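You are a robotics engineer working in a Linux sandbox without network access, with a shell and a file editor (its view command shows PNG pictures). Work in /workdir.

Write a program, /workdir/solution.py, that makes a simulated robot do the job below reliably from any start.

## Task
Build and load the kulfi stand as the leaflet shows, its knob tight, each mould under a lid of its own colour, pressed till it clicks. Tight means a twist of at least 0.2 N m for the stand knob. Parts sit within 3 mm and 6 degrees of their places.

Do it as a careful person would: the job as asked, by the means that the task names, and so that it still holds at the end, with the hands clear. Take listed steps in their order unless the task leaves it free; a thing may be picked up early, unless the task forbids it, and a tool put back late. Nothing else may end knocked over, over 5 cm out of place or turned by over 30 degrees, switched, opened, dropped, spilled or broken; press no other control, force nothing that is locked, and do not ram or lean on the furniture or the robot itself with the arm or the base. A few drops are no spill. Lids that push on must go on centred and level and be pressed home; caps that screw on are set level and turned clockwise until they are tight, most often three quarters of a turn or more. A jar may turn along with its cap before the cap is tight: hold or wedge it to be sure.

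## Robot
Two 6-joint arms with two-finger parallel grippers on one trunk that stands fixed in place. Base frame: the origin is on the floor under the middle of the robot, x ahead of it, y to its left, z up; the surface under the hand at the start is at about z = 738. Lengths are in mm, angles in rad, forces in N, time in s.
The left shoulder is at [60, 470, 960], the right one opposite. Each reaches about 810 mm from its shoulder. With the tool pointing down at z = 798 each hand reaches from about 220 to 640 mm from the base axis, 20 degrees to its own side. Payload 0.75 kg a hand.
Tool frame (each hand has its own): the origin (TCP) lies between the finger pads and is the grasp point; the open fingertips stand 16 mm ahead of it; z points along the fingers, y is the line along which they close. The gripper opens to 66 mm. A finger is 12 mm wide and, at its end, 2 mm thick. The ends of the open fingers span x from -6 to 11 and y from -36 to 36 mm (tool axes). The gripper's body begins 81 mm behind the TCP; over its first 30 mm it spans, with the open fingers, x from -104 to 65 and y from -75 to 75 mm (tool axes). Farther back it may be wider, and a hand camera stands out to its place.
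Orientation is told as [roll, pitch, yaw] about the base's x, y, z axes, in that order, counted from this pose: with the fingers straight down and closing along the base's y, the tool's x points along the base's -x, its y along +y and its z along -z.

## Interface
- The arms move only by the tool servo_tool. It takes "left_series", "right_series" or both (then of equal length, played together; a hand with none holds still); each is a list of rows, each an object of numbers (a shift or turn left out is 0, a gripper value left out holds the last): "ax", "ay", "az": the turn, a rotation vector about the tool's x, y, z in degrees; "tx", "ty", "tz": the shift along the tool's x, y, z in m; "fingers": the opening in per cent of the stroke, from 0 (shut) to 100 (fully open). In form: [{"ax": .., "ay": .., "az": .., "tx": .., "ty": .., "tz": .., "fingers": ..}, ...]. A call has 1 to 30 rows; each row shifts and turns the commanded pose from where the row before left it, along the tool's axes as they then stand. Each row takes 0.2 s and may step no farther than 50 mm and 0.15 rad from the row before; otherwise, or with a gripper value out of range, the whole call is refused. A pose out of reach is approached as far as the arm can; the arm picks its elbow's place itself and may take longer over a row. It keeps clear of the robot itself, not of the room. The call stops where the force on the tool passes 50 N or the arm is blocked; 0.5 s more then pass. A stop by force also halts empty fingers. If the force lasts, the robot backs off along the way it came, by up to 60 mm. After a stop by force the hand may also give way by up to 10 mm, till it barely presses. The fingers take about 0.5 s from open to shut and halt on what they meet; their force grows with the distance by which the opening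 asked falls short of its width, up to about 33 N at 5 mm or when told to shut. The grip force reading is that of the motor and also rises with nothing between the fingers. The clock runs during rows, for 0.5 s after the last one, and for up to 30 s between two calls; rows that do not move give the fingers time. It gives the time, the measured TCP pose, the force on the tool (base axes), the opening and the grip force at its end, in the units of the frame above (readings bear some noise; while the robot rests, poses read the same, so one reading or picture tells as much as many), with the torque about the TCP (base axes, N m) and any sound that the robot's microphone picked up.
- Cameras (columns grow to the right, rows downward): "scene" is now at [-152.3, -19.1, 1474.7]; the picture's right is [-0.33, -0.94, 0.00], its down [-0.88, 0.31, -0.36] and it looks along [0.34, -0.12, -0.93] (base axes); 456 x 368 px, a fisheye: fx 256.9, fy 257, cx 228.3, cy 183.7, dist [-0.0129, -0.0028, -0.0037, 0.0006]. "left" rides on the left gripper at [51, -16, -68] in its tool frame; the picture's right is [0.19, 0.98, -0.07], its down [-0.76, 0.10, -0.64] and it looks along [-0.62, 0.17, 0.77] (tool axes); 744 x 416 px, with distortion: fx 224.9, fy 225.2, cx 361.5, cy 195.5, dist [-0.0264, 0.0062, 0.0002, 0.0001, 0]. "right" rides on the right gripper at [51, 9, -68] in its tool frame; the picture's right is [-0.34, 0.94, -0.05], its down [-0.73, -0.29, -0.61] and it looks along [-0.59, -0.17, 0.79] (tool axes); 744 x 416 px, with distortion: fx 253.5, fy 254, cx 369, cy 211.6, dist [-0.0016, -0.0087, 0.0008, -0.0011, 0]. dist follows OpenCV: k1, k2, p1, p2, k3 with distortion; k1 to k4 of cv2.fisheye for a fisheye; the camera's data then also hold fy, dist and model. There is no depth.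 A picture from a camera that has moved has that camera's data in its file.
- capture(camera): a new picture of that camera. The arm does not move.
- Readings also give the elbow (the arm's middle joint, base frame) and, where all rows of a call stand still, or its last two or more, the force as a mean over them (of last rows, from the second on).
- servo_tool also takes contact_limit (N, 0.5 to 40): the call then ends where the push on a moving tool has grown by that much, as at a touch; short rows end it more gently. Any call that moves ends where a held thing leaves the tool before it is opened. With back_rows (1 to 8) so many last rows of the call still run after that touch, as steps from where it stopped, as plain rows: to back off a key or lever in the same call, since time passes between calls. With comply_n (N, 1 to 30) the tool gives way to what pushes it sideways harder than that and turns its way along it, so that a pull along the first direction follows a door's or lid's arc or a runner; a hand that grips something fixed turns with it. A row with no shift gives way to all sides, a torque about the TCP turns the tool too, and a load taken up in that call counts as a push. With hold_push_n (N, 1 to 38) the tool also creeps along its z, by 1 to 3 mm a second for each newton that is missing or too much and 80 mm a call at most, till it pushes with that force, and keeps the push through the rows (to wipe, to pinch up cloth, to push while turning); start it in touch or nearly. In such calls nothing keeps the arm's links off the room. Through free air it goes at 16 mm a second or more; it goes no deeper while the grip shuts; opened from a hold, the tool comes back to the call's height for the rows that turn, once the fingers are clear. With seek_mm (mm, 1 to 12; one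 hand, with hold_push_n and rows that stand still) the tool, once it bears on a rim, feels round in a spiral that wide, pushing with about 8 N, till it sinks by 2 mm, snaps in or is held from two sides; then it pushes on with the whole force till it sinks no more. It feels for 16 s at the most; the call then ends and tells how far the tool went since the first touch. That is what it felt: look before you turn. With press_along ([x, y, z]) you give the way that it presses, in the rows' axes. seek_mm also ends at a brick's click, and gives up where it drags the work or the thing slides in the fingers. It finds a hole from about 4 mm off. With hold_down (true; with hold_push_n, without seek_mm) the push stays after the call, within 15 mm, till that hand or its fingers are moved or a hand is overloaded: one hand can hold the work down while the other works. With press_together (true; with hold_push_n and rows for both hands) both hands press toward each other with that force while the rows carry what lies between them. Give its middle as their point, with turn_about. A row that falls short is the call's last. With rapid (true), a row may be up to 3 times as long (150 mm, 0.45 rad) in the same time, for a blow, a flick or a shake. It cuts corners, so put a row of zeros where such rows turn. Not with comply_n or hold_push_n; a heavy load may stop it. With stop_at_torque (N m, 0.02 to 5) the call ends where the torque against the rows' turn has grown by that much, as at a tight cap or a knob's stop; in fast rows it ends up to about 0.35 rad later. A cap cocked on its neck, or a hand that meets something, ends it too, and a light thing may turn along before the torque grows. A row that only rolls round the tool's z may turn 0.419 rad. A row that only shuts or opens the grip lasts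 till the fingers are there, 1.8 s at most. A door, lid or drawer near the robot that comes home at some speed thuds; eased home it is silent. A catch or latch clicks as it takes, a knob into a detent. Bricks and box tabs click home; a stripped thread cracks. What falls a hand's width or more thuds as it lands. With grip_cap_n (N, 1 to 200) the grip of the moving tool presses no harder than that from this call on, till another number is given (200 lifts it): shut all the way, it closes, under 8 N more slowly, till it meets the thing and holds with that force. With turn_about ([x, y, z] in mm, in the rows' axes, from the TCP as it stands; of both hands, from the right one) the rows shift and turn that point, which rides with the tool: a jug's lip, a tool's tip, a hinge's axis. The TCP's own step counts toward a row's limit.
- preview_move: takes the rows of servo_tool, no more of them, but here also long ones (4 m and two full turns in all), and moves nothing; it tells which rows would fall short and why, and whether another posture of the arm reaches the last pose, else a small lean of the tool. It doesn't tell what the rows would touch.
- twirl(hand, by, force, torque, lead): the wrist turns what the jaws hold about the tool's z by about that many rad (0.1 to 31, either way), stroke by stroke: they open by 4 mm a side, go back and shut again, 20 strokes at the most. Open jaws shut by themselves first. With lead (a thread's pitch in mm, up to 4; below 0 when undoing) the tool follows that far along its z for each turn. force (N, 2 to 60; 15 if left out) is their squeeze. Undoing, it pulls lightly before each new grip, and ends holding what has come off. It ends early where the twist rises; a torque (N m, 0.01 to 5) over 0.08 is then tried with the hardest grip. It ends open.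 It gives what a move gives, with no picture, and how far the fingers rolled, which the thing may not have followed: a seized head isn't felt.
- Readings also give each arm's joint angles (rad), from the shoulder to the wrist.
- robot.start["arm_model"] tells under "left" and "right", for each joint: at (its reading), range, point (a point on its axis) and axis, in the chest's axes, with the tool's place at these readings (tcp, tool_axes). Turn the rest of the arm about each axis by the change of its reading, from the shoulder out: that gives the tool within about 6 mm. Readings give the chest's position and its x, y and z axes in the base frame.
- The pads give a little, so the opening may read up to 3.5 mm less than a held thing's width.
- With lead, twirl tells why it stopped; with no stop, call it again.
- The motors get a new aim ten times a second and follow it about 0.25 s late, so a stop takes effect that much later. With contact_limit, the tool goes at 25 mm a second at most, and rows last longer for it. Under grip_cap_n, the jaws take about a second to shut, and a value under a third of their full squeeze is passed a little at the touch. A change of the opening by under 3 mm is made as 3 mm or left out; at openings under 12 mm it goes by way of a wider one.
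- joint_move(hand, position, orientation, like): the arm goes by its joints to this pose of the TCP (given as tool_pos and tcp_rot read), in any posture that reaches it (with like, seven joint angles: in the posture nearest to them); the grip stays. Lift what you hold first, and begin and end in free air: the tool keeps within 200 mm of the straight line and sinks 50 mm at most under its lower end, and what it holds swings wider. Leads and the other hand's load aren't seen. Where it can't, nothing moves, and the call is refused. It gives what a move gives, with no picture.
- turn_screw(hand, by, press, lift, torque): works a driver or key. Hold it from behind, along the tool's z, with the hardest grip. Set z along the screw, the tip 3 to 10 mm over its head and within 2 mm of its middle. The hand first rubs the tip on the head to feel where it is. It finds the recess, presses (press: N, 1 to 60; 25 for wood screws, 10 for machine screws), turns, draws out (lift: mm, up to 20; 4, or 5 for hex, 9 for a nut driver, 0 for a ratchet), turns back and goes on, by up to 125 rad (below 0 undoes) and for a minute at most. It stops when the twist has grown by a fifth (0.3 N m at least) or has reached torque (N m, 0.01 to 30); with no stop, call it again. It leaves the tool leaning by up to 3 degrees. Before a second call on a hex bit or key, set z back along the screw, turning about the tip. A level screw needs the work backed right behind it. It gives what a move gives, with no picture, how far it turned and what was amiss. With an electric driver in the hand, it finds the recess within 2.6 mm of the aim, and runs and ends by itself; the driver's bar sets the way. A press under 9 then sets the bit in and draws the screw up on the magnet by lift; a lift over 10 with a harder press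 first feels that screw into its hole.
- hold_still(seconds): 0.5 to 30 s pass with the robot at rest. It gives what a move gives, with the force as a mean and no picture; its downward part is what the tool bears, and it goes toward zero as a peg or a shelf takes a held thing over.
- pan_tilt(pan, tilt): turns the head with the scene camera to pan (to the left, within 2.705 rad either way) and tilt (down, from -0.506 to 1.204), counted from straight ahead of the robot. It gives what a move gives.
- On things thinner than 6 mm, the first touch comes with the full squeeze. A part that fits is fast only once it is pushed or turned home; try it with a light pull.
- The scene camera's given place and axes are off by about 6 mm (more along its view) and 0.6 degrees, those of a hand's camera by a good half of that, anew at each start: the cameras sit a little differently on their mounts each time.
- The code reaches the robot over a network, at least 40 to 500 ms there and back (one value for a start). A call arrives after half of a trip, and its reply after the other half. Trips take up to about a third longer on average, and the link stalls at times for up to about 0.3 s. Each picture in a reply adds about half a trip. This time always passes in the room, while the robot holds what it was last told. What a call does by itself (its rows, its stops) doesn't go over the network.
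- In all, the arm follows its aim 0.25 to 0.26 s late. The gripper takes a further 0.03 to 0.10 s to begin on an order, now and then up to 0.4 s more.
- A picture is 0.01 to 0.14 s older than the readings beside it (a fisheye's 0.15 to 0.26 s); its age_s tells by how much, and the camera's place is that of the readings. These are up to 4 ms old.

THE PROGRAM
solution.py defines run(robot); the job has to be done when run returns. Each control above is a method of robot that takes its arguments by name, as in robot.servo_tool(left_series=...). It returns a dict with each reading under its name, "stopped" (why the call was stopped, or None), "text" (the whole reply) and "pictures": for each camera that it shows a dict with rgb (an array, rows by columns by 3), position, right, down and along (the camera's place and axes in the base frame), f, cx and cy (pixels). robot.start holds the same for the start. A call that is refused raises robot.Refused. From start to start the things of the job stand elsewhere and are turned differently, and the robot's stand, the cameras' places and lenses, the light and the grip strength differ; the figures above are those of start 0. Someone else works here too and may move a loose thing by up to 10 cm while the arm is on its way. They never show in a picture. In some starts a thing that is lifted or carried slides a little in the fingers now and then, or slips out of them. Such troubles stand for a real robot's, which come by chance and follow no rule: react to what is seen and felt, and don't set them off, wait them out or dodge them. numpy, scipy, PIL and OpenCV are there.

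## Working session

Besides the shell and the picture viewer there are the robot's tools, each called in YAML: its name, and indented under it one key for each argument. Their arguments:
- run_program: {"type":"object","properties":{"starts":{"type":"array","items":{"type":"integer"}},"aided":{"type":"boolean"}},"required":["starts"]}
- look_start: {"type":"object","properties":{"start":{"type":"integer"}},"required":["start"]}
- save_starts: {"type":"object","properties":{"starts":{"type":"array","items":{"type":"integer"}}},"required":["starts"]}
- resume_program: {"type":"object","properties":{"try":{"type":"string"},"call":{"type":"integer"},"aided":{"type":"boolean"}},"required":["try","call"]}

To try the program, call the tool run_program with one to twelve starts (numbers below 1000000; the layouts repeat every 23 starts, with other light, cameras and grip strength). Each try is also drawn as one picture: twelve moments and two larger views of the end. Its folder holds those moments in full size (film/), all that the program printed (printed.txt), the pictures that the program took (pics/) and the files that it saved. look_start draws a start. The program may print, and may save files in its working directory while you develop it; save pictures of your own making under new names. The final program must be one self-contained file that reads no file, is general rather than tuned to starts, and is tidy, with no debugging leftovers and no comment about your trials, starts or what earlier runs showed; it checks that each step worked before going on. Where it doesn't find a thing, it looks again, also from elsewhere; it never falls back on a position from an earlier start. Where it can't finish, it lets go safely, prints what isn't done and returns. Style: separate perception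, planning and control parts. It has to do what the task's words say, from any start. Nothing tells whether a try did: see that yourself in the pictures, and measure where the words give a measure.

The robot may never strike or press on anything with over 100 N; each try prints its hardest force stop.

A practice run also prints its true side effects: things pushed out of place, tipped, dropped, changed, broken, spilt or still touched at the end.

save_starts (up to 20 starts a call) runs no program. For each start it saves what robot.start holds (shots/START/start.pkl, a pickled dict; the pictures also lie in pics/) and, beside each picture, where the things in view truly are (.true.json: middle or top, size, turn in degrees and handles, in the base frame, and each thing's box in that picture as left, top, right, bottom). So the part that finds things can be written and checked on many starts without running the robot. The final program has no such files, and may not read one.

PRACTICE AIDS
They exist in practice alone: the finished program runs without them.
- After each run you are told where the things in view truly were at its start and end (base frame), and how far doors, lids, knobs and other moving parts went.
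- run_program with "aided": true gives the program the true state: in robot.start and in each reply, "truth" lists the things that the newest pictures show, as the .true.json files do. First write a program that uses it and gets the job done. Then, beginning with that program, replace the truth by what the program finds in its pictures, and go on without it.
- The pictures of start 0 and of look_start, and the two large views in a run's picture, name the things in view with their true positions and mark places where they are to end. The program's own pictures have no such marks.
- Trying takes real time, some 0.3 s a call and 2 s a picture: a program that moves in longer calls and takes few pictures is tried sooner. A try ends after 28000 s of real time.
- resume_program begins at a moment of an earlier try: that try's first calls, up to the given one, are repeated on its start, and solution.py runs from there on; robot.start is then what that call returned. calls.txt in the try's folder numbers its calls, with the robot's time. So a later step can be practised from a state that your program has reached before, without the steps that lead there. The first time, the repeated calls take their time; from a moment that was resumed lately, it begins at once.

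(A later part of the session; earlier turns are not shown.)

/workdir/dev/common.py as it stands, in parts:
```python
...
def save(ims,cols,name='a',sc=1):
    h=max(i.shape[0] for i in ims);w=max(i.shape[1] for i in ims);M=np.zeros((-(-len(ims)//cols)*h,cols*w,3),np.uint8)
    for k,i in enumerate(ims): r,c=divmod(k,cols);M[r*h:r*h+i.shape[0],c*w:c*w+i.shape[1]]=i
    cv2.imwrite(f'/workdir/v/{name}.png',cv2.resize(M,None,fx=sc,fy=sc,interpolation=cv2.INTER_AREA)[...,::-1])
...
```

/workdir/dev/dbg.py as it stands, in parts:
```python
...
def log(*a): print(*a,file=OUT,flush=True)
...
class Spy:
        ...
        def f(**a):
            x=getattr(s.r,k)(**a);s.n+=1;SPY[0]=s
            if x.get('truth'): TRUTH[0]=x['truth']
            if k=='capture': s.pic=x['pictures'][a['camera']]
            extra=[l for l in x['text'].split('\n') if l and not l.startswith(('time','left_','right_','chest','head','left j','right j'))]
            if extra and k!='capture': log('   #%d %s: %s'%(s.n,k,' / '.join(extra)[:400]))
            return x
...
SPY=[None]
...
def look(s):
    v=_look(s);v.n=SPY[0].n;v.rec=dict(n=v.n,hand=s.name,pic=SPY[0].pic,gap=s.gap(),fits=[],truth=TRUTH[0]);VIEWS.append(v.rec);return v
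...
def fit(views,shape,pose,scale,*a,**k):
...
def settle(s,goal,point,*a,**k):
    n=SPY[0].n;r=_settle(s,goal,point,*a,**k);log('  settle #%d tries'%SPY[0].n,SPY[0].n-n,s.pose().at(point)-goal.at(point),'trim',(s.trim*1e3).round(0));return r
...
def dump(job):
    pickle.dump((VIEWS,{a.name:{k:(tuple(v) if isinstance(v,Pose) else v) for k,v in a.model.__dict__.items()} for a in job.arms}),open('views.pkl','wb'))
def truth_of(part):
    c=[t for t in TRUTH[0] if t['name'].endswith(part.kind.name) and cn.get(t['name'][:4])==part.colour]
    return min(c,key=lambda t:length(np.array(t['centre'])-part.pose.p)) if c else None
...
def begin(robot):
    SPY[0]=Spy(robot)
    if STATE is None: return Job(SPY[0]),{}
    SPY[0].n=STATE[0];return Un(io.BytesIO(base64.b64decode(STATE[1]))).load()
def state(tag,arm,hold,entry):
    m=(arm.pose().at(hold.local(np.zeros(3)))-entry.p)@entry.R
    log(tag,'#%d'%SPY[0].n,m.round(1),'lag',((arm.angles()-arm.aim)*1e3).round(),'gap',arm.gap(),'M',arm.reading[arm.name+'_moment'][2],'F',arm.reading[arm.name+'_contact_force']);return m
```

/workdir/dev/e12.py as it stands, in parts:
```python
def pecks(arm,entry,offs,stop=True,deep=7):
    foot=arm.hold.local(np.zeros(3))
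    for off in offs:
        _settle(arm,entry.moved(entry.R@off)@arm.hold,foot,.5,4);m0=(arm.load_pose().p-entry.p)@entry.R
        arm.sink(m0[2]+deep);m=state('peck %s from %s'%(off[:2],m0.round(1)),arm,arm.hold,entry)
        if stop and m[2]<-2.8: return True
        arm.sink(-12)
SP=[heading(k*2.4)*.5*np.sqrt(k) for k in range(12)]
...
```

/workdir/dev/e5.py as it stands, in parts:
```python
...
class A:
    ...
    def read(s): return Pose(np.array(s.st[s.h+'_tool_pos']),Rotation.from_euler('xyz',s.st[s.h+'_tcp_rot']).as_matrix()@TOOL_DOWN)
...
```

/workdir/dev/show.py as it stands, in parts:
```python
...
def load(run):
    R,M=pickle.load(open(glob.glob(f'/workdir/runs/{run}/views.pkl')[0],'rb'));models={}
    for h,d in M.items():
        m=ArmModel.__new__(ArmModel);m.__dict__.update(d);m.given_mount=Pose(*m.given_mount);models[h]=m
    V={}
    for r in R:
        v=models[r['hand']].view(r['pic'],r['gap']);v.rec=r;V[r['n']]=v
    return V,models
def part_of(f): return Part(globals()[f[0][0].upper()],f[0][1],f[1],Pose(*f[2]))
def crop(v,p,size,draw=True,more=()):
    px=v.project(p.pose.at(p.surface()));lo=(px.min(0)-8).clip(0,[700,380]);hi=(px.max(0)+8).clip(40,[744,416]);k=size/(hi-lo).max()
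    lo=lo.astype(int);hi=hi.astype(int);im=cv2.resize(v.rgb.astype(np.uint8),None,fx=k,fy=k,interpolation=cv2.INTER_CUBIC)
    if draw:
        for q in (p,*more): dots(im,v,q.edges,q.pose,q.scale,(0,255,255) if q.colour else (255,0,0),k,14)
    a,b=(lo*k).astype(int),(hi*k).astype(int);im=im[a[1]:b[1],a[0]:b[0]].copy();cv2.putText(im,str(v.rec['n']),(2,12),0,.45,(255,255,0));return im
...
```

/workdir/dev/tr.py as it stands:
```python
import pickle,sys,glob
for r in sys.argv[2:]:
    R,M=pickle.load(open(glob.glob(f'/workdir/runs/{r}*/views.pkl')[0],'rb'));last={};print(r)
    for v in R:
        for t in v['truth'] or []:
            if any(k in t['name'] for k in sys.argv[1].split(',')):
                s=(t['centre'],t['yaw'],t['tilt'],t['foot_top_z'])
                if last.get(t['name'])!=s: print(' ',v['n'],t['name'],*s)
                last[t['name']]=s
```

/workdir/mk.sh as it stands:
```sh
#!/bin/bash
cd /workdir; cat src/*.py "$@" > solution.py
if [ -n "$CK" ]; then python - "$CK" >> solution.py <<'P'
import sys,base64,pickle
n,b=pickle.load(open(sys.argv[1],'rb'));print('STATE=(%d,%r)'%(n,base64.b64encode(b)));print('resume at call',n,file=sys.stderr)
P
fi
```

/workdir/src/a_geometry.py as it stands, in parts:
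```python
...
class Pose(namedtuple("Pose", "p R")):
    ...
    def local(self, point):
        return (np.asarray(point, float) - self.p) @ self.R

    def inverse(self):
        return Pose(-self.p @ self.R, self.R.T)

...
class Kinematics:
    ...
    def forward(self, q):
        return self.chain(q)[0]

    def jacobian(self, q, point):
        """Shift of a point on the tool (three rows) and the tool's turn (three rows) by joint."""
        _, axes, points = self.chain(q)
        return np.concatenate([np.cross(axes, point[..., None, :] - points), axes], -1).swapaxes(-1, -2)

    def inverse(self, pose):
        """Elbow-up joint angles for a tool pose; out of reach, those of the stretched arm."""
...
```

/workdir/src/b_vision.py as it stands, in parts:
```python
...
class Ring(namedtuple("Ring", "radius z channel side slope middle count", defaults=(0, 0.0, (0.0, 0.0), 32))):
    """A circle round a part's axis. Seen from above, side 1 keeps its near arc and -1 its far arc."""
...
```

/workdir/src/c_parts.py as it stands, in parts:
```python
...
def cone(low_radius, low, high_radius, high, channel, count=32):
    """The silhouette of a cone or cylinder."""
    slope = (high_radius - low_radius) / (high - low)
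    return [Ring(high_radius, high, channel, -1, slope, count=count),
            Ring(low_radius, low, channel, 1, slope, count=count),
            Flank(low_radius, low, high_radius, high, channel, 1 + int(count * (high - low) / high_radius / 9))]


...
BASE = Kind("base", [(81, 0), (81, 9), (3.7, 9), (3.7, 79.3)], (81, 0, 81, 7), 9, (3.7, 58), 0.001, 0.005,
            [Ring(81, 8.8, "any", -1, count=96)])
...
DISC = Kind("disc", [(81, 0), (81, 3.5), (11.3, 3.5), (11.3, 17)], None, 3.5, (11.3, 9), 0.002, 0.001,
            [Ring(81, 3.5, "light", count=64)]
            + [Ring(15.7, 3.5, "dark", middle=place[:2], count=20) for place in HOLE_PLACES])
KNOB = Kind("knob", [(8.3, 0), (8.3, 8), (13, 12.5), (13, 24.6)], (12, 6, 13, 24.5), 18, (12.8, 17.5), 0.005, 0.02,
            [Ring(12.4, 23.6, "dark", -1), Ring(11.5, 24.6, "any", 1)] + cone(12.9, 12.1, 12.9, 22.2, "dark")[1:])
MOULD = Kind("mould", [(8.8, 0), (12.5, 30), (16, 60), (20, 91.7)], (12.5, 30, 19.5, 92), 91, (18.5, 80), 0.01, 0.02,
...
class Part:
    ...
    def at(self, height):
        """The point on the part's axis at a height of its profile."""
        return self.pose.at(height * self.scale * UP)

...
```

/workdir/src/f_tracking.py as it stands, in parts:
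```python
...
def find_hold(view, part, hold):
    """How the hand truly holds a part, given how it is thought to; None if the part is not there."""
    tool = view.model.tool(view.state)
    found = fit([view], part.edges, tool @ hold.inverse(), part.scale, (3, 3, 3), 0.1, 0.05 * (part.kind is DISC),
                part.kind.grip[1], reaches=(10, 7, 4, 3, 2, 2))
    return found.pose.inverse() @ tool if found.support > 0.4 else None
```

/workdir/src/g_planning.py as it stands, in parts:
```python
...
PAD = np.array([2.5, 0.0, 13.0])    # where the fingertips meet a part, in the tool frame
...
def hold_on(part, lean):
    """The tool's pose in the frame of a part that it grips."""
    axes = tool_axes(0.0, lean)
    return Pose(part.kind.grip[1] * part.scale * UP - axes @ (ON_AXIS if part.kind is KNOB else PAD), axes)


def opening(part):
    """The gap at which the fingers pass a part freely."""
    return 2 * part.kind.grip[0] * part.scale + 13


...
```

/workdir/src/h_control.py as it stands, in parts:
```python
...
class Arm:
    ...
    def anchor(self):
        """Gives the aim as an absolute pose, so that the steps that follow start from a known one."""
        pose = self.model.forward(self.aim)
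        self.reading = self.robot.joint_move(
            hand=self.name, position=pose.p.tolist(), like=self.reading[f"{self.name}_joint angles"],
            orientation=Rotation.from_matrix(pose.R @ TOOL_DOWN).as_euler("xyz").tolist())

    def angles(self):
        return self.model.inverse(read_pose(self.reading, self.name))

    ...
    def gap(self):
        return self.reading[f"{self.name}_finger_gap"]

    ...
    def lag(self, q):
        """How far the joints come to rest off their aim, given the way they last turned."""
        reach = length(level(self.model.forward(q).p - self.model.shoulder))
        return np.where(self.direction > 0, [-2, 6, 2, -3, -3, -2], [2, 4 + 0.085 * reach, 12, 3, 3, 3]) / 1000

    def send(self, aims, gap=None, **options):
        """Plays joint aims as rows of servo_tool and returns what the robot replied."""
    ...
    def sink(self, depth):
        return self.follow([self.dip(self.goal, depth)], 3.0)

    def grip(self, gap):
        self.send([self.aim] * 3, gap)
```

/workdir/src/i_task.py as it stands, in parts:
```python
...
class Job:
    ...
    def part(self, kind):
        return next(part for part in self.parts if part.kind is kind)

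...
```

```bash
cd /workdir; for s in 9 12 3; do echo "== $s"; grep -v "sup 0.[0-4]\|fit recognise \(base\|tube\|disc\|knob\) \[[0-9]*,\|settle" runs/020_start$s/out.txt | cut -c1-200; done
```

```text
== 9
[None, ['pink', 'yellow', 'green', 'pink', 'yellow', 'green'], None, ['pink', 'yellow', 'green', 'pink', 'yellow', 'green'], None, None, ['pink', 'yellow', 'green', 'pink', 'yellow', 'green'], None, N
CK survey 60 t=90
  fit recognise base [69] sup 0.97 seen 0.64 p [467.4  20.9 747.9] d [ 0.1 -0.1 -0.4] ax [0. 0.]
  fit recognise tube [98] sup 0.98 seen 1.00 p [ 434.7 -325.7  755.7] d [-0.1  0.9  0. ] ax [-0.3 -0.3]
  fit find_hold tube [107] sup 1.00 seen 0.70 p [307.1  33.  848.4] d [-1.1 -0.3  1.1] ax [-0.9 -0.7]
  fit recognise stand [107] sup 0.96 seen 0.82 p [307.4  33.9 749.1] d [0.1 0.4 0. ] ax [0.1 0.1]
CK tube 107 t=164
q [ 1.12  0.86  0.79 -0.    1.48 -0.06] lean 0.18614291534907745
peck [0. 0.] from [0.6 0.6 3.5] #112 [0.9 0.8 0.7] lag [-3.  0. -4. -3.  4. -3.] gap 19.0 M 0.01 F [0.3, 1.1, 6.8]
peck [-0.37  0.34] from [2.1 0.1 5.2] #118 [-1.3 -0.1 -6.5] lag [-1.  8.  1. -6. -1. -1.] gap 19.0 M 0.04 F [-1.0, -3.9, 3.3]
seated #119 [0.2 0.9 1.2] lag [ -3.  11. -15.   0.  20.   0.] gap 19.0 M -0.02 F [2.3, 3.2, 7.7]
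  fit recognise stand [123] sup 0.87 seen 0.70 p [307.6  35.3 749.1] d [ 0.2 -0.7  0. ] ax [-0.  -0.1]
  fit recognise tube [123] sup 0.98 seen 0.76 p [307.2  34.9 757.9] d [-0.4 -0.4 -0.1] ax [-0.1 -0.4]
  fit recognise disc [132] sup 0.99 seen 0.93 p [ 549.2 -266.3  755. ] d [ 0.1 -0.1 -0.5] ax [ 0.1 -0.1]
  fit find_hold disc [140] sup 0.72 seen 0.66 p [436.8 -40.7 842.7] d [ 0.1 -0.2 -0.4] ax [-0.2  0.1]
  fit recognise stand [140] sup 0.92 seen 0.48 p [308.   34.4 749.1] d [ 0.3 -0.8  0. ] ax [-0.  -0.1]
CK disc 142 t=226
q [1.11 0.88 0.82 0.   1.44 0.06] lean 1.0453263099728642
peck [0. 0.] from [-0.6  0.2 -0.3] #147 [-0.4  0.9 -3.1] lag [-2.  7. 12. -2. -8.  4.] gap 21.2 M 0.01 F [3.6, 5.2, 2.9]
peck [-0.37  0.34] from [ 1.2 -0.1  5.1] #151 [-0.6  1.4 -5.5] lag [ -1.   1.  13.  -1. -10.   1.] gap 21.2 M 0.03 F [2.3, 3.7, 4.1]
peck [ 0.06 -0.7 ] from [ 1.  -1.   4.4] #154 [-0.9  0.5 -6.5] lag [ -2.   3.  15.   0. -10.   0.] gap 21.2 M 0.03 F [-4.4, -10.2, 2.2]
peck [0.53 0.69] from [1.4 1.5 2.4] #160 [ 1.   2.8 -0.3] lag [ 2. -1. 10. -3. -8.  0.] gap 21.2 M -0.01 F [3.9, 6.7, 10.6]
peck [-0.98 -0.17] from [ 0.4 -0.5  5.9] #163 [-1.3  1.3 -6.7] lag [ -0.   2.  15.  -2. -16.   5.] gap 21.2 M 0.03 F [-4.8, -12.3, 0.7]
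peck [ 0.94 -0.6 ] from [ 1.4 -0.7  3.5] #168 [ 1.2 -0.1 -0.1] lag [-0. -3. 10. -5. -7. -1.] gap 21.2 M 0.04 F [-1.5, -3.8, 6.3]
peck [-0.32  1.18] from [0.  1.  2.9] #173 [-0.7  1.4 -1.1] lag [ -1.  -3.  15.  -5. -11.   4.] gap 21.2 M 0.02 F [2.3, 2.4, 6.5]
peck [-0.61 -1.17] from [-0.1 -1.2  2.8] #176 [-0.6 -1.1 -0.3] lag [-1. -1.  9. -5. -6.  4.] gap 21.2 M 0.01 F [-7.9, -17.6, 4.3]
peck [1.33 0.49] from [2.6 0.6 3.9] #180 [ 1.5  1.3 -0.3] lag [-1. -4. 12. -2. -8. -1.] gap 21.2 M -0.02 F [-7.8, -16.1, 5.3]
peck [-1.39  0.57] from [-0.7  0.2  3.3] #183 [-2.3  1.3 -5.4] lag [ -2.   4.  15.  -2. -12.   4.] gap 21.2 M 0.03 F [1.7, 3.0, 4.2]
peck [0. 0.] from [ 1.  -0.3  4.1] #186 [-1.7  1.2 -7.8] lag [-2.  8. 13. -2. -9.  2.] gap 21.2 M 0.04 F [-0.9, -0.5, 2.6]
seated #187 [-1.   1.1  0.3] lag [-1.  7.  1. -2. 12.  3.] gap 21.2 M -0.01 F [-0.5, -3.7, 7.9]
  fit recognise stand [191] sup 0.92 seen 0.51 p [306.7  33.9 749.1] d [ 0.8 -0.5  0. ] ax [ 0.  -0.1]
  fit recognise disc [191] sup 0.93 seen 0.93 p [306.7  33.8 799.9] d [-0.  -0.2  0.2] ax [ 0.  -0.1]
  fit recognise knob [200] sup 0.78 seen 1.00 p [ 374.5 -231.7  758.4] d [-1.  -0.3  2.8] ax [0.1 0.2]
  fit find_hold knob [209] sup 0.78 seen 0.62 p [309.9  33.1 848. ] d [ 3.1 -0.5  1.8] ax [-2.5  1.1]
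  fit recognise stand [209] sup 0.87 seen 0.42 p [306.4  33.7 749.1] d [ 1.7 -0.2  0. ] ax [0.2 0. ]
CK knob 209 t=363
q [ 1.11  0.84  0.86  0.    1.43 -2.3 ] lean 0.5274745539409336
peck [0. 0.] from [-0.  -0.8  3. ] #214 [ 0.1 -0.9  1.9] lag [-3. -6.  3. -1. -1. -5.] gap 24.5 M 0.04 F [5.8, 7.5, 11.4]
peck [-0.37  0.34] from [-0.4 -0.6  4.9] #217 [0.1 0.  1.8] lag [-3. -5. -5. -2.  9. -2.] gap 24.5 M 0.02 F [-7.7, -15.4, 7.6]
peck [ 0.06 -0.7 ] from [-0.  -2.7  6.7] #221 [ 0.4 -2.   1.8] lag [-1. -8. -3. -3.  2.  3.] gap 24.5 M 0.01 F [-6.3, -13.0, 7.8]
peck [0.53 0.69] from [ 0.4 -0.4  4.2] #226 [1.  0.4 2. ] lag [-0. -5. -5. -5.  4.  2.] gap 24.5 M -0.01 F [-6.4, -14.6, 6.2]
peck [-0.98 -0.17] from [-1.1 -1.1  4.1] #229 [-0.5 -1.   1.7] lag [ -1.  -2. -10.  -4.   7.   2.] gap 24.5 M 0.03 F [4.8, 9.0, 14.3]
peck [ 0.94 -0.6 ] from [ 1.2 -1.5  2.2] #232 [ 1.5 -1.7  1.8] lag [  0.   1. -10.  -6.   6.   3.] gap 24.5 M 0.0 F [-0.7, -1.6, 9.5]
peck [-0.32  1.18] from [-0.8 -0.3  4.8] #237 [0.3 0.6 1.8] lag [  1.   1. -16.  -7.  10.   0.] gap 24.5 M 0.04 F [-7.3, -14.6, 7.4]
peck [-0.61 -1.17] from [-0.1 -3.2  4.2] #243 [ 0.2 -1.9  1.7] lag [  0.   3. -15.  -3.   7.   2.] gap 24.5 M 0.03 F [-6.7, -14.3, 7.1]
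  fit find_hold knob [245] sup 0.84 seen 0.62 p [308.8  36.3 834.5] d [ 0.8 -0.3  0.6] ax [-1.2 -0.1]
== 12
[None, None, None, None, None, None, ['yellow', 'pink', 'green', 'yellow', 'pink', 'green'], None, None, ['yellow', 'pink', 'green', 'yellow', 'pink', 'green'], None, None, None, None, ['yellow', 'pin
CK survey 60 t=97
  fit recognise base [69] sup 0.98 seen 0.66 p [489.1 103.3 745.2] d [-0.3  0.4  0.3] ax [0. 0.]
  fit recognise tube [97] sup 0.97 seen 1.00 p [ 466.6 -116.9  754.7] d [-0.4  0.7  1.2] ax [ 0.  -0.3]
  fit find_hold tube [106] sup 0.78 seen 0.72 p [323.6  38.6 852.5] d [-0.6 -0.3  1.2] ax [-0.1  1.1]
  fit recognise stand [106] sup 0.62 seen 0.58 p [325.2  40.9 746.5] d [-0.   1.4  0. ] ax [0.1 0.1]
CK tube 106 t=169
q [1.07 0.86 0.72 0.06 1.58 1.77] lean 0.2966610549911684
peck [0. 0.] from [-0.3  0.5  3.3] #108 [-1.1  0.4  1.2] lag [-2. -5. -3. -2.  3. -4.] gap 22.1 M 0.02 F [-2.5, -6.5, 9.1]
peck [-0.37  0.34] from [-0.6  0.8  1.4] #113 [-0.7  0.8  1.3] lag [ -3. -11.  12.  -4.  -5.   2.] gap 22.1 M 0.05 F [-1.3, -5.8, 8.3]
peck [ 0.06 -0.7 ] from [-0.2  0.   4.1] #119 [ 1.5 -0.5 -6.7] lag [-2.  6.  5. -7. -2.  2.] gap 22.1 M 0.05 F [0.9, 0.3, 3.4]
seated #120 [0.1 0.9 1.4] lag [ -1.   7. -11.  -7.  18.   2.] gap 22.1 M 0.01 F [4.1, 4.0, 12.4]
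  fit recognise stand [124] sup 0.88 seen 0.54 p [325.8  40.1 746.5] d [ 0.6 -2.7  0. ] ax [0.2 0.1]
  fit recognise tube [124] sup 0.84 seen 0.70 p [325.9  40.2 758.3] d [0.1 0.  1.7] ax [0.  0.3]
  fit recognise disc [133] sup 1.00 seen 0.78 p [ 637.3 -136.4  752.5] d [ 0.2 -0.2 -0.3] ax [ 0.3 -0. ]
  fit find_hold disc [143] sup 0.87 seen 0.53 p [454.8 -33.8 852.8] d [-0.   1.  -0.5] ax [0.3 0.5]
  fit recognise stand [143] sup 0.85 seen 0.26 p [326.9  38.8 746.5] d [-0.9  0.7  0. ] ax [ 0.1 -0.1]
CK disc 145 t=242
q [1.08 0.59 1.34 0.04 0.89 0.08] lean 20.01524449804883
peck [0. 0.] from [ 0.3 -0.2  2.4] #149 [-1.1  0.6 -6.2] lag [-0.  7.  5.  2. -3. -2.] gap 23.2 M 0.02 F [0.7, 0.8, 2.6]
peck [-0.37  0.34] from [-0.4  0.4  5.1] #155 [-1.3  0.6 -7. ] lag [ 1.  4. 11. -2. -9.  2.] gap 23.2 M 0.03 F [-1.5, -3.1, 1.8]
peck [ 0.06 -0.7 ] from [ 1.2 -0.4  2.9] #161 [ 0.6 -0.  -0.3] lag [ 1.  6. -2. -4. -1.  6.] gap 23.2 M 0.04 F [2.6, 4.4, 7.3]
peck [0.53 0.69] from [1.3 1.8 5.7] #167 [-1.7  1.  -8.1] lag [-1. 10.  7.  2. -7.  2.] gap 23.2 M -0.01 F [-2.1, -6.2, 3.3]
peck [-0.98 -0.17] from [-0.9 -0.4  3.3] #173 [-2.1  0.5 -5.3] lag [-1. 12.  1.  2. -3.  0.] gap 23.2 M 0.01 F [-3.1, -5.7, 2.4]
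peck [ 0.94 -0.6 ] from [2.4 0.4 6.2] #179 [-1.8  0.4 -8. ] lag [ 1. 14. -1.  2.  0.  5.] gap 23.2 M 0.05 F [-0.3, -1.7, 3.9]
peck [-0.32  1.18] from [-0.4  2.2  3.5] #185 [-2.   1.2 -6.5] lag [ 1. 14.  1. -2. -5.  6.] gap 23.2 M 0.01 F [1.9, 2.0, 3.6]
peck [-0.61 -1.17] from [ 0.1 -0.4  5.1] #189 [-2.1  0.6 -5.3] lag [  3.  15. -10.   1.   4.   4.] gap 23.2 M 0.01 F [1.2, 3.3, 4.9]
peck [1.33 0.49] from [1.6 1.2 2.6] #194 [ 1.4  1.1 -0.3] lag [ 1.  8. -2. -4. -1.  7.] gap 23.2 M -0.02 F [-6.5, -15.0, 4.6]
peck [-1.39  0.57] from [-1.1  1.2  2.3] #199 [-3.1  1.4 -5.3] lag [ 3. 15. -1. -4. -2. 11.] gap 23.2 M 0.04 F [2.4, 3.5, 3.9]
peck [0. 0.] from [ 1.2 -0.1  5.2] #205 [-2.9  0.1 -8.7] lag [ 2. 21. -9.  2.  5.  2.] gap 23.2 M -0.02 F [1.3, 0.8, 2.1]
seated #206 [-1.2  1.3  0. ] lag [  3.  19. -20.   6.  24.  -3.] gap 23.2 M 0.05 F [-1.4, -1.1, 11.7]
  fit recognise stand [210] sup 0.73 seen 0.37 p [325.   38.5 746.5] d [-1.9 -4.3  0. ] ax [0.1 0. ]
  fit recognise disc [210] sup 0.71 seen 0.68 p [325.   38.4 804.8] d [-0.  -0.1  0.4] ax [ 0.1 -0. ]
  fit recognise knob [219] sup 0.65 seen 1.00 p [ 449.2 -177.2  756. ] d [-0.9 -1.   3.3] ax [0.1 0.1]
  fit find_hold knob [230] sup 0.80 seen 0.70 p [321.3  37.5 856. ] d [-1.7 -1.9  2.3] ax [10.7  2.3]
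  fit recognise stand [230] sup 0.88 seen 0.31 p [324.5  38.3 746.5] d [ 1.5 -0.2  0. ] ax [ 0.2 -0. ]
CK knob 230 t=435
q [ 1.07  0.87  0.74  0.07  1.56 -2.28] lean 0.7681590821205855
peck [0. 0.] from [ 1.2 -2.4  6.7] #235 [ 2.2 -0.6  1.7] lag [  2. -13.   3.  -2.  -0.   4.] gap 28.4 M -0.01 F [-3.2, -6.1, 9.4]
peck [-0.37  0.34] from [-0.6 -1.4  6.4] #241 [-0.4  0.2  2. ] lag [-1. -9. -2. -4.  4. -4.] gap 28.4 M 0.06 F [-7.5, -17.0, 7.0]
peck [ 0.06 -0.7 ] from [ 0.7 -2.8  5. ] #247 [ 1.6 -1.3  1.7] lag [  2. -11.   0.  -3.   1.   2.] gap 28.4 M 0.02 F [0.7, 3.2, 10.6]
peck [0.53 0.69] from [ 0.2 -0.6  5.1] #253 [ 1.  -0.2  1.4] lag [ 1. -8. -4. -1.  5. -3.] gap 28.4 M -0.08 F [3.0, 7.5, 15.7]
peck [-0.98 -0.17] from [-1.7 -1.   2.8] #259 [-0.7 -0.7  2.1] lag [-1. -9.  0. -2. -0. -7.] gap 28.4 M 0.07 F [-5.3, -11.9, 5.9]
peck [ 0.94 -0.6 ] from [ 1.2 -1.2  2. ] #262 [ 2.5 -1.6  1.4] lag [  1.  -0. -12.   0.  10.   1.] gap 28.4 M 0.0 F [3.0, 5.0, 8.1]
peck [-0.32  1.18] from [-0.4 -0.2  5.3] #268 [ 0.7  1.7 -0.3] lag [ 0. -8. -4.  3.  7. -2.] gap 28.4 M -0.04 F [-3.0, -6.2, 8.5]
peck [-0.61 -1.17] from [-1.5 -2.5  5.7] #274 [ 0.2 -1.2  2. ] lag [ -0. -14.  -6.   1.  10.   0.] gap 28.4 M 0.07 F [-6.5, -16.8, 8.7]
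  fit find_hold knob [276] sup 0.74 seen 0.70 p [323.   40.4 837.8] d [ 0.4  0.2 -0.7] ax [-1.1  0.2]
== 3
[None, None, None, None, None, None, ['green', 'pink', 'yellow', 'green', 'pink', 'yellow'], None, None, ['green', 'pink', 'yellow', 'green', 'pink', 'yellow'], ['green', 'pink', 'yellow', 'green', 'p
CK survey 60 t=93
  fit recognise base [69] sup 0.98 seen 0.65 p [585.8  22.  742.8] d [-0.7  0.2  0.2] ax [0.1 0.1]
   #77 servo_tool: stopped in row 19 (left hand): the held thing left the tool; the commanded pose is now the measured one
Traceback (most recent call last):
  File "solution.py", line 1335, in run
    checkpoint(job,'survey');job.bring_stand();base=job.part(BASE);arm=job.right;z=9
                             ~~~~~~~~~~~~~~~^^
  File "solution.py", line 1233, in bring_stand
    arm.move(aim, 14)
    ~~~~~~~~^^^^^^^^^
  File "solution.py", line 1089, in move
    return self.follow([straight(self.model, self.goal_pose(), goal)], step, gap)
           ~~~~~~~~~~~^^^^^^^^^^^^^^^^^^^^^^^^^^^^^^^^^^^^^^^^^^^^^^^^^^^^^^^^^^^
  File "solution.py", line 1077, in follow
    return self.send(aims + aims[-1:], gap)
           ~~~~~~~~~^^^^^^^^^^^^^^^^^^^^^^^
  File "solution.py", line 1061, in send
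    raise Trouble(f"the {self.name} arm stopped: {self.reading['stopped'] or 'out of reach'}")
<run_path>.Trouble: the left arm stopped: stopped in row 19 (left hand): the held thing left the tool; the commanded pose is now the measured one
```

```bash
cd /workdir/dev && cat t9.py; grep "knob" ../runs/020_start{9,12}/out.txt | grep -v "sup 0.[0-4]" | cut -c1-170; python tr.py knob 020_start9 020_start12; python - <<'E'
from show import *
ims=[]
for r in ('020_start9','020_start12'):
    V,M=load(r)
    for n,v in V.items():
        F=[f for f in v.rec['fits'] if f[0] and f[0][0]=='knob' and f[3]>.5]
        if F:
            v.rgb=(255*(v.rgb/255*1.4).clip(0,1)**.6);ims.append(crop(v,part_of(F[-1]),280,True))
save(ims[:12],5)
E
```

```text
from show import *
import collections
R=collections.defaultdict(list)
for run in sys.argv[1:]:
    V,M=load(run);G={}
    for n,v in V.items():
        F=[f for f in v.rec['fits'] if f[3]>.6 and f[0]]
        if F: G.setdefault(F[-1][2][0].tobytes(),[F[-1]]).append(v)
    groups=[(part_of(g[0]),g[1:],None) for g in G.values() if len(g)>2]
    if run.startswith('012'):
        ns=list(V)
        for a,b,c in zip(ns,ns[1:],ns[2:]):
            if V[a].rec['gap']<60 and V[b].model is not V[a].model and V[c].model is V[b].model and V[a].rec['fits'][-1][0][0]!='disc':
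                for w in (V[b],V[c]):
                    for sd in (-1,1): w.clear[w.hull(V[a].model.tool(V[a].state).at(finger_points(V[a].rec['gap'],sd)),2)]=0
                groups.append((part_of(V[a].rec['fits'][-1]),[V[b]],.05));groups.append((part_of(V[a].rec['fits'][-1]),[V[c]],.05))
    for p,vs,tl in groups:
        f=fit(vs,p.edges,p.pose,p.scale,(1,1,2) if tl else (8,8,8),tl or p.kind.wobble,.1*(p.kind is DISC),p.kind.focus,reaches=(6,4,3,2,2,2));p.pose=f.pose
        for v in vs:
            for i,e in enumerate(p.edges):
                o=outline(v,[e],p.pose,p.scale)
                if not len(o.points): continue
                W=p.pose.at(o.points);off,ok=nearest_edges(v,o,v.project(W),2,1.5);bs=edge_slopes(v,W,o.normals,W)[:,:3]@p.pose.R
                ow=unit(level(o.points-np.r_[getattr(e,'middle',(0,0)),0]*p.scale))
                R[p.kind.name,min(i,1) if p.kind is DISC else i,str(tuple(e)[:4]).replace(p.colour or '#','')]+=list(np.c_[np.sum(bs*ow,1),bs[:,2],np.ones(len(off)),off][ok])
for k,a in sorted(R.items()):
    a=np.array(a);out=[]
    for n in (2,3):
        x=np.zeros(n)
        for _ in range(5): w=1/(1+((a[:,3]-a[:,:n]@x)/.5)**2);x=np.linalg.solve((a[:,:n].T*w)@a[:,:n]+np.eye(n),(a[:,:n].T*w)@a[:,3])
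        out.append(x)
    print(*k,len(a),'med %.2f mad %.2f'%(np.median(a[:,3]),np.median(abs(a[:,3]-np.median(a[:,3])))),'dr,dz',*out)
../runs/020_start9/out.txt:  fit recognise knob [194, 197] sup 0.73 seen 1.00 p [ 375.4 -231.4  755.6] d [-0.3 -0.   0.3] ax [-0.   0.1]
../runs/020_start9/out.txt:  fit recognise knob [200] sup 0.78 seen 1.00 p [ 374.5 -231.7  758.4] d [-1.  -0.3  2.8] ax [0.1 0.2]
../runs/020_start9/out.txt:  fit recognise knob [194, 197, 200] sup 0.73 seen 1.00 p [ 375.4 -231.4  756. ] d [-0.  -0.   0.3] ax [0.2 0.3]
../runs/020_start9/out.txt:  fit find_hold knob [209] sup 0.78 seen 0.62 p [309.9  33.1 848. ] d [ 3.1 -0.5  1.8] ax [-2.5  1.1]
../runs/020_start9/out.txt:CK knob 209 t=363
../runs/020_start9/out.txt:  fit find_hold knob [245] sup 0.84 seen 0.62 p [308.8  36.3 834.5] d [ 0.8 -0.3  0.6] ax [-1.2 -0.1]
../runs/020_start12/out.txt:  fit recognise knob [213, 216] sup 0.67 seen 1.00 p [ 450.1 -177.2  752.7] d [-0.2 -0.  -1.1] ax [0. 0.]
../runs/020_start12/out.txt:  fit recognise knob [219] sup 0.65 seen 1.00 p [ 449.2 -177.2  756. ] d [-0.9 -1.   3.3] ax [0.1 0.1]
../runs/020_start12/out.txt:  fit recognise knob [213, 216, 219] sup 0.63 seen 1.00 p [ 450.2 -177.2  752.9] d [ 0.1 -0.   0.2] ax [0.2 0.2]
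../runs/020_start12/out.txt:  fit find_hold knob [230] sup 0.80 seen 0.70 p [321.3  37.5 856. ] d [-1.7 -1.9  2.3] ax [10.7  2.3]
../runs/020_start12/out.txt:CK knob 230 t=435
../runs/020_start12/out.txt:  fit find_hold knob [276] sup 0.74 seen 0.70 p [323.   40.4 837.8] d [ 0.4  0.2 -0.7] ax [-1.1  0.2]
020_start9
  63 stand knob [379.0, -231.0, 766.0] -69.0 0 [754.0, 778.0]
  209 stand knob [310.0, 33.0, 856.0] 88.0 0 [844.0, 868.0]
  245 stand knob [308.0, 37.0, 842.0] 88.0 3 [829.0, 855.0]
020_start12
  63 stand knob [441.0, -178.0, 770.0] -148.0 0 [756.0, 784.0]
  143 stand knob [441.0, -177.0, 770.0] -148.0 0 [756.0, 784.0]
  230 stand knob [314.0, 38.0, 870.0] 10.0 1 [856.0, 884.0]
  276 stand knob [313.0, 40.0, 853.0] 9.0 11 [836.0, 869.0]
```

View /workdir/v/a.png

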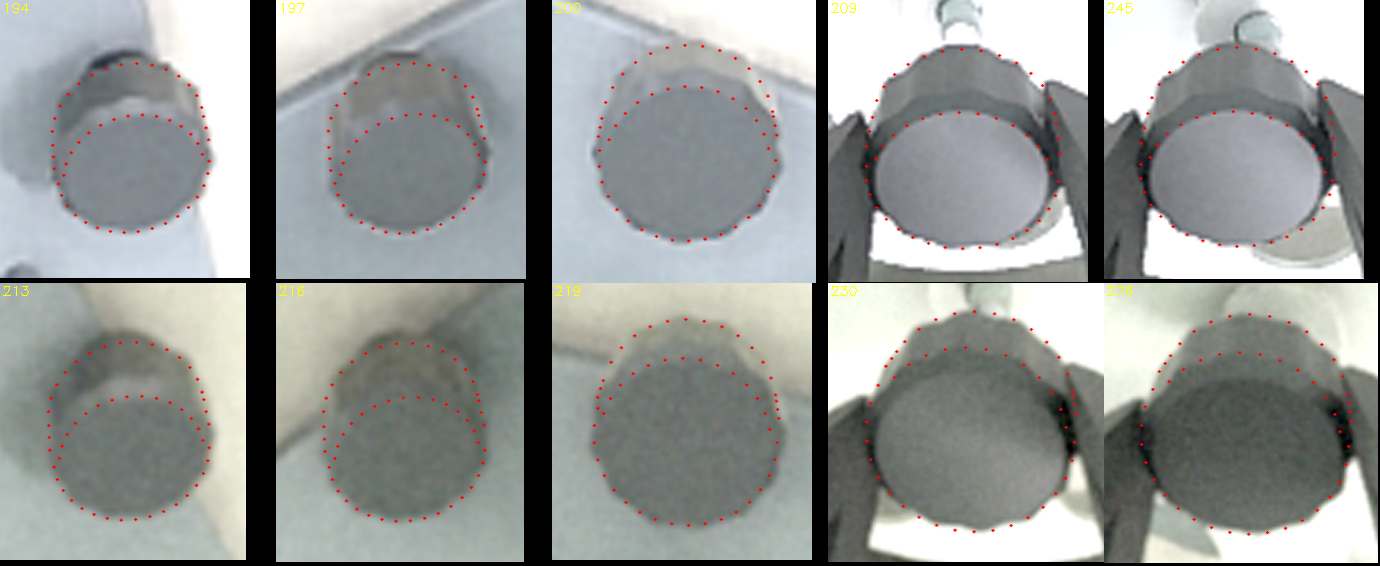

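```bash
cd /workdir && python - <<'E'
p='src/c_parts.py';s=open(p).read()
s=s.replace('''[Ring(12.4, 23.6, "dark", -1), Ring(11.5, 24.6, "any", 1)] + cone(12.9, 12.1, 12.9, 22.2, "dark")[1:])''','''[Ring(12.6, 23.4, "dark", -1)] + cone(13, 12.1, 13.1, 22.2, "dark")[1:])''')
open(p,'w').write(s)
p='src/f_tracking.py';s=open(p).read()
s=s.replace('''    found = fit([view], part.edges, tool @ hold.inverse(), part.scale, (3, 3, 3), 0.1, 0.05 * (part.kind is DISC),
                part.kind.grip[1], reaches=(10, 7, 4, 3, 2, 2))''','''    shift, tilt = ((3, 3, 0.2), 0.002) if part.kind is KNOB else ((3, 3, 3), 0.1)
    found = fit([view], part.edges, tool @ hold.inverse(), part.scale, shift, tilt, 0.05 * (part.kind is DISC),
                part.kind.grip[1], reaches=(10, 7, 4, 3, 2, 2))''')
open(p,'w').write(s)
E
sed -n '1,/^SP=/p' dev/e12.py > dev/e13.py; cat >> dev/e13.py <<'E'
def run(robot):
    job,X=begin(robot)
    try:
        arm=job.right;part=arm.load;entry=X['entry']
        arm.hold=find_hold(arm.look(),part,hold_on(part,0));log('foot',arm.hold.local(np.zeros(3)))
        pecks(arm,entry,SP[:8][::-1],False,4)
        arm.settle(entry@arm.hold,arm.hold.local(np.zeros(3)),.5,4);arm.sink(10);state('down',arm,arm.hold,entry);find_hold(arm.look(),part,arm.hold);log(truth_of(part),truth_of(job.part(BASE)))
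        for s in range(4):
            for k in range(6):
                arm.send([arm.aim+np.eye(6)[5]*.78]);state('turn %d'%k,arm,arm.hold,entry)
            arm.look();log(truth_of(part),truth_of(job.part(BASE)))
            a=arm.aim;arm.send([arm.angles()-arm.lag(a)-[0,.015,.004,0,0,0]]*2);arm.grip(opening(part));state('open',arm,arm.hold,entry)
            arm.send([arm.aim-np.eye(6)[5]*.78*6]);arm.look();log(truth_of(part));arm.grip(0);state('shut',arm,arm.hold,entry)
            if arm.gap()<15: break
            arm.send([a-np.eye(6)[5]*.78*6+[0,.002,0,0,0,0]]*2)
    except Exception: log(traceback.format_exc())
    dump(job)
E
CK=runs/020_start9/ck_knob.pkl ./mk.sh dev/dbg.py dev/e13.py
```

```text
resume at call 209
```

resume_program:
  try: "020_start9"
  call: 209
  aided: true

```text
start 9: the program ran to its end; ended at 645 s after 88 calls; force stops 0; side effects: kulfi knob is still touched; picture: runs/021_start9/film.png
truly, at the start (base frame, mm): kulfi stand base middle [470.0, 22.0, 786.0], turned -99.0 degrees; spacer tube middle [438.0, -325.0, 775.0], turned -62.0 degrees; mould holder disc middle [553.0, -266.0, 763.0], turned 160.0 degrees; pistachio kulfi mould middle [634.0, 346.0, 799.0], turned 69.0 degrees; mango kulfi mould middle [559.0, 287.0, 799.0], turned -170.0 degrees; rose kulfi mould middle [613.0, 208.0, 799.0], turned -102.0 degrees; pistachio kulfi mould middle [549.0, 218.0, 799.0], turned -121.0 degrees; mango kulfi mould middle [570.0, 355.0, 799.0], turned 100.0 degrees; rose kulfi mould middle [623.0, 277.0, 799.0], turned 146.0 degrees; stand knob middle [379.0, -231.0, 766.0], turned -69.0 degrees; green mould lid middle [399.0, 376.0, 761.0], turned 144.0 degrees; yellow mould lid middle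 [494.0, 229.0, 764.0], turned 14.0 degrees; pink mould lid middle [490.0, 287.0, 764.0], turned 22.0 degrees; green mould lid middle [496.0, 357.0, 764.0], turned -115.0 degrees; yellow mould lid middle [405.0, 180.0, 761.0], turned -25.0 degrees; pink mould lid middle [429.0, 304.0, 764.0], turned -1.0 degrees
truly, at the end (base frame, mm): kulfi stand base middle [304.0, 30.0, 786.0], turned -100.0 degrees; mould holder disc middle [304.0, 30.0, 806.0], turned -168.0 degrees; pistachio kulfi mould middle [634.0, 346.0, 799.0], turned 69.0 degrees; mango kulfi mould middle [559.0, 287.0, 799.0], turned -170.0 degrees; rose kulfi mould middle [613.0, 208.0, 799.0], turned -102.0 degrees; pistachio kulfi mould middle [549.0, 218.0, 799.0], turned -121.0 degrees; mango kulfi mould middle [570.0, 355.0, 799.0], turned 100.0 degrees; rose kulfi mould middle [623.0, 277.0, 799.0], turned 146.0 degrees; stand knob middle [304.0, 30.0, 829.0], turned 58.0 degrees; green mould lid middle [399.0, 376.0, 761.0], turned 144.0 degrees; yellow mould lid middle [494.0, 229.0, 764.0], turned 14.0 degrees; pink mould lid middle [490.0, 287.0, 764.0], turned 22.0 degrees; green mould lid middle [496.0, 357.0, 764.0], turned -115.0 degrees; yellow mould lid middle [405.0, 180.0, 761.0], turned -25.0 degrees; pink mould lid middle [429.0, 304.0, 764.0], turned -1.0 degrees; lid board middle [503.0, -258.0, 759.0], turned -86.0 degrees
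```

```bash
cd /workdir; cat runs/021*/out.txt | sed "s/'name': //g; s/'size': [^]]*\],//g" | cut -c1-230
```

```text
  fit find_hold knob [210] sup 0.69 seen 0.62 p [307.8  33.5 846.5] d [0.2 0.  0. ] ax [ 0.3 -0. ]
foot [ 0.94  0.03 30.19]
peck [-0.61 -1.17] from [-0.9 -1.8  3.1] #212 [-0.6  0.2 -4.2] lag [-2.  6.  6. -4.  1. -2.] gap 24.5 M 0.0 F [-6.9, -18.7, -0.5]
peck [-0.32  1.18] from [-0.2  0.2  4.1] #216 [-0.4  1.5 -3.2] lag [-2.  3.  8. -6. -6.  2.] gap 24.5 M 0.0 F [-3.6, -8.9, 1.3]
peck [ 0.94 -0.6 ] from [ 0.7 -1.8  4.5] #220 [ 0.9 -0.9  0.3] lag [-3. -1.  2. -3. -1.  0.] gap 24.5 M -0.02 F [-1.4, -3.2, 6.2]
peck [-0.98 -0.17] from [-0.9 -0.9  3.3] #223 [-0.5  1.2 -2.9] lag [-2.  4.  8. -3. -3.  2.] gap 24.5 M 0.06 F [-1.5, -3.0, 1.6]
peck [0.53 0.69] from [ 0.6 -0.2  3.9] #228 [1.2 1.1 0.4] lag [-3. -4.  7. -4. -1.  3.] gap 24.5 M -0.01 F [-7.9, -17.7, 6.2]
peck [ 0.06 -0.7 ] from [ 0.4 -1.9  4.3] #231 [ 0.8 -0.8  0. ] lag [-3. -3.  6. -4. -2.  5.] gap 24.5 M 0.02 F [-3.5, -9.7, 6.0]
peck [-0.37  0.34] from [-0.1 -0.8  3.5] #235 [ 0.1  0.9 -2.1] lag [-3. -0. 13. -4. -7. -2.] gap 24.5 M 0.01 F [1.6, 3.2, 4.5]
peck [0. 0.] from [-0.6 -1.1  4.8] #241 [-0.2  1.6 -4.3] lag [-4. -0. 16. -5. -6. -1.] gap 24.5 M 0.0 F [-7.6, -18.1, 1.0]
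  settle #243 tries 1 [0.31 0.62 4.73] trim [ 2.  1. -6.  2.  3. -3.]
down #244 [ 0.   1.8 -4.4] lag [-5.  3.  7. -3.  3. -1.] gap 24.5 M 0.04 F [-5.8, -14.8, 1.9]
  fit find_hold knob [245] sup 0.74 seen 0.65 p [306.1  31.9 822.5] d [ 0.4  0.1 -0. ] ax [0.3 0.6]
{'stand knob', 'centre': [308.0, 32.0, 832.0],  'yaw': 51.0, 'tilt': 0, 'foot_top_z': [820.0, 844.0]} {'kulfi stand base', 'centre': [308.0, 32.0, 786.0],  'yaw': -97.0, 'tilt': 0, 'foot_top_z': [747.0, 825.0]}
turn 0 #246 [ 0.3  2.3 -4.5] lag [-5.  3.  7. -2.  3. -6.] gap 24.5 M 0.08 F [0.8, -2.7, 2.9]
turn 1 #247 [ 0.7  2.4 -4.6] lag [-6.  3.  8. -0.  1. -8.] gap 24.5 M 0.05 F [-0.3, -5.9, 5.0]
turn 2 #248 [ 1.2  2.  -4.8] lag [-8.  2. 11.  3. -3. -8.] gap 24.5 M 0.07 F [4.7, 6.3, 7.7]
turn 3 #249 [ 1.3  1.4 -4.8] lag [-8.  3.  8.  2.  1. -3.] gap 24.5 M 0.01 F [1.3, -2.3, 6.6]
turn 4 #250 [ 1.3  0.8 -4.9] lag [-7.  2. 10.  2. -1. -9.] gap 24.5 M 0.01 F [-3.2, -8.0, 4.3]
turn 5 #251 [ 1.4  1.  -5.3] lag [-7.  2. 11.  4. -0. -7.] gap 24.5 M 0.05 F [0.6, -0.6, 3.8]
{'stand knob', 'centre': [307.0, 33.0, 831.0],  'yaw': 142.0, 'tilt': 0, 'foot_top_z': [819.0, 844.0]} {'kulfi stand base', 'centre': [307.0, 33.0, 786.0],  'yaw': -97.0, 'tilt': 0, 'foot_top_z': [747.0, 825.0]}
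open #254 [ 1.1  0.4 -5.1] lag [-3. 22.  4. -3.  2.  1.] gap 38.4 M 0.01 F [3.0, 7.5, 1.7]
{'stand knob', 'centre': [307.0, 33.0, 831.0],  'yaw': 142.0, 'tilt': 0, 'foot_top_z': [819.0, 844.0]}
shut #257 [ 1.1  2.4 -7.3] lag [-2. 22. 11.  1. -2.  6.] gap 24.5 M -0.03 F [3.3, 4.7, 0.4]
turn 0 #259 [ 1.1  2.6 -7.4] lag [ -5.   7.   6.   1.   2. -11.] gap 24.5 M 0.04 F [-4.0, -9.9, 1.5]
turn 1 #260 [ 1.3  2.8 -7.5] lag [-6.  5.  9.  1. -2. -8.] gap 24.5 M 0.07 F [0.3, -4.3, 1.0]
turn 2 #261 [ 1.6  2.5 -7.6] lag [-8.  5. 11.  4. -3. -8.] gap 24.5 M 0.08 F [3.0, 0.5, 4.2]
turn 3 #262 [ 1.6  2.  -7.6] lag [-8.  4. 13.  4. -4. -8.] gap 24.5 M 0.06 F [-2.5, -5.7, 4.0]
turn 4 #263 [ 1.8  1.7 -7.6] lag [-5.  5. 11. -2. -1. -2.] gap 24.5 M 0.03 F [-3.3, -6.9, 1.7]
turn 5 #264 [ 1.8  2.2 -8.4] lag [-5.  6. 11.  1.  2. -5.] gap 24.5 M 0.03 F [-6.0, -13.5, 2.4]
{'stand knob', 'centre': [307.0, 32.0, 831.0],  'yaw': -126.0, 'tilt': 0, 'foot_top_z': [818.0, 843.0]} {'kulfi stand base', 'centre': [307.0, 32.0, 786.0],  'yaw': -98.0, 'tilt': 0, 'foot_top_z': [747.0, 825.0]}
open #267 [ 1.4  1.6 -8.5] lag [-2. 20.  8. -4. -2.  2.] gap 38.4 M -0.01 F [4.6, 7.7, 1.2]
{'stand knob', 'centre': [307.0, 32.0, 831.0],  'yaw': -126.0, 'tilt': 0, 'foot_top_z': [819.0, 843.0]}
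shut #270 [  1.8   4.6 -11.4] lag [-2. 20. 18. -0. -5.  6.] gap 24.5 M -0.06 F [-0.6, -2.0, -1.0]
turn 0 #272 [  2.    4.6 -11.5] lag [-5.  9. 11.  4.  1. -9.] gap 24.5 M 0.01 F [3.6, 4.7, 3.8]
turn 1 #273 [  2.3   4.7 -11.4] lag [-6.  8. 13.  6. -1. -9.] gap 24.5 M 0.03 F [-4.5, -13.0, 1.3]
turn 2 #274 [  2.3   4.  -11.4] lag [-7. 12.  6.  5.  3. -5.] gap 24.5 M 0.06 F [5.3, 5.9, 6.8]
turn 3 #275 [  2.4   3.7 -11.6] lag [ -6.  11.   9.   2.   2. -10.] gap 24.5 M 0.08 F [0.2, -3.7, 3.2]
turn 4 #276 [  2.3   3.1 -11.6] lag [-6. 11.  8.  3.  4. -8.] gap 24.5 M 0.06 F [-1.8, -4.0, 6.2]
turn 5 #277 [  3.7   3.2 -12.4] lag [-4. 12. 10.  7.  3. -7.] gap 24.5 M 0.01 F [5.2, 9.3, 8.0]
{'stand knob', 'centre': [305.0, 32.0, 830.0],  'yaw': -34.0, 'tilt': 0, 'foot_top_z': [818.0, 842.0]} {'kulfi stand base', 'centre': [305.0, 32.0, 786.0],  'yaw': -99.0, 'tilt': 0, 'foot_top_z': [747.0, 825.0]}
open #280 [  3.5   2.4 -12.4] lag [-3. 20.  7. -3. -2.  1.] gap 38.4 M 0.0 F [5.3, 10.1, 1.3]
{'stand knob', 'centre': [305.0, 32.0, 830.0],  'yaw': -34.0, 'tilt': 0, 'foot_top_z': [818.0, 842.0]}
shut #283 [  3.3   4.2 -13.4] lag [-3. 19. 13.  3. -4.  1.] gap 24.5 M -0.06 F [8.7, 16.4, 5.0]
turn 0 #285 [  3.3   4.4 -13.2] lag [-2. 12.  9.  4.  1. -9.] gap 24.5 M 0.06 F [-1.8, -5.1, -0.1]
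turn 1 #286 [  3.6   5.3 -13.4] lag [-5. 10. 14.  8. -1. -1.] gap 24.5 M 0.04 F [-3.1, -9.6, 2.1]
turn 2 #287 [  3.9   4.4 -13.2] lag [-4. 10. 12.  5. -2. -5.] gap 24.5 M 0.01 F [5.6, 8.7, 6.5]
turn 3 #288 [  3.9   4.3 -13.3] lag [-5. 10. 13.  5. -0. -8.] gap 24.5 M 0.04 F [2.5, 4.9, 4.4]
turn 4 #289 [  3.8   4.4 -13.8] lag [-2. 10. 15. -0.  0. -4.] gap 24.5 M 0.06 F [-3.8, -6.9, 3.7]
turn 5 #290 [  4.1   4.  -13.7] lag [-2. 10. 13.  4.  2. -9.] gap 24.5 M 0.07 F [-0.8, -3.0, 0.8]
{'stand knob', 'centre': [304.0, 32.0, 829.0],  'yaw': 58.0, 'tilt': 1, 'foot_top_z': [817.0, 842.0]} {'kulfi stand base', 'centre': [304.0, 31.0, 786.0],  'yaw': -100.0, 'tilt': 1, 'foot_top_z': [747.0, 826.0]}
open #293 [  3.8   3.5 -14. ] lag [-3. 22.  6. -3.  1.  1.] gap 38.4 M -0.02 F [4.9, 10.1, 1.8]
{'stand knob', 'centre': [304.0, 31.0, 829.0],  'yaw': 58.0, 'tilt': 0, 'foot_top_z': [817.0, 841.0]}
shut #296 [  2.8   6.  -16.5] lag [-3. 21. 15. -2. -5.  8.] gap 24.5 M -0.02 F [-0.7, -1.4, -0.3]
```

```bash
cd /workdir
cat > dev/e14.py <<'E'
def run(robot):
    job,X=begin(robot)
    try:
        arm=job.right;part=arm.load;entry=X['entry'];SPY[0].n=251;arm.reading=robot.start;arm.hold=hold_on(part,0);arm.goal=arm.aim=arm.angles()
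        def tr(): job.robot.capture(camera='scene');log([(t['centre'],t['yaw'],t['foot_top_z'][0]) for t in map(truth_of,(part,job.part(DISC),job.part(BASE))) if t])
        for k in range(3):
            arm.reading=job.robot.twirl(hand='right',by=31,force=15,torque=.3,lead=1.0);state('twirl',arm,arm.hold,entry);log(arm.angles());tr()
            if 'twist' in arm.reading['text'] or 'tight' in arm.reading['text']: break
        arm.goal=arm.angles();arm.aim=arm.goal-[0,.028,.007,0,0,0];arm.anchor();state('anch',arm,arm.hold,entry);arm.grip(0);state('grip',arm,arm.hold,entry)
        def tr(): arm.look();log([(t['centre'],t['yaw'],t['foot_top_z'][0]) for t in map(truth_of,(part,job.part(DISC),job.part(BASE))) if t])
        tr()
        for F in (0,15):
            a=arm.aim;J=arm.model.jacobian(a,arm.model.forward(a).at(PAD))
            if F: arm.send(np.linspace(a,a+[0,.022,.005,0,0,0]-J[2]*F/arm.STIFFNESS,4));state('press',arm,arm.hold,entry)
            for d in (.02,.02,.02,.03,.05,.1,.2):
                arm.send([arm.aim+np.eye(6)[5]*d]);state('turn %.2f'%d,arm,arm.hold,entry)
            tr()
    except Exception: log(traceback.format_exc())
    dump(job)
E
CK=runs/020_start9/ck_knob.pkl ./mk.sh dev/dbg.py dev/e14.py
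```

```text
resume at call 209
```

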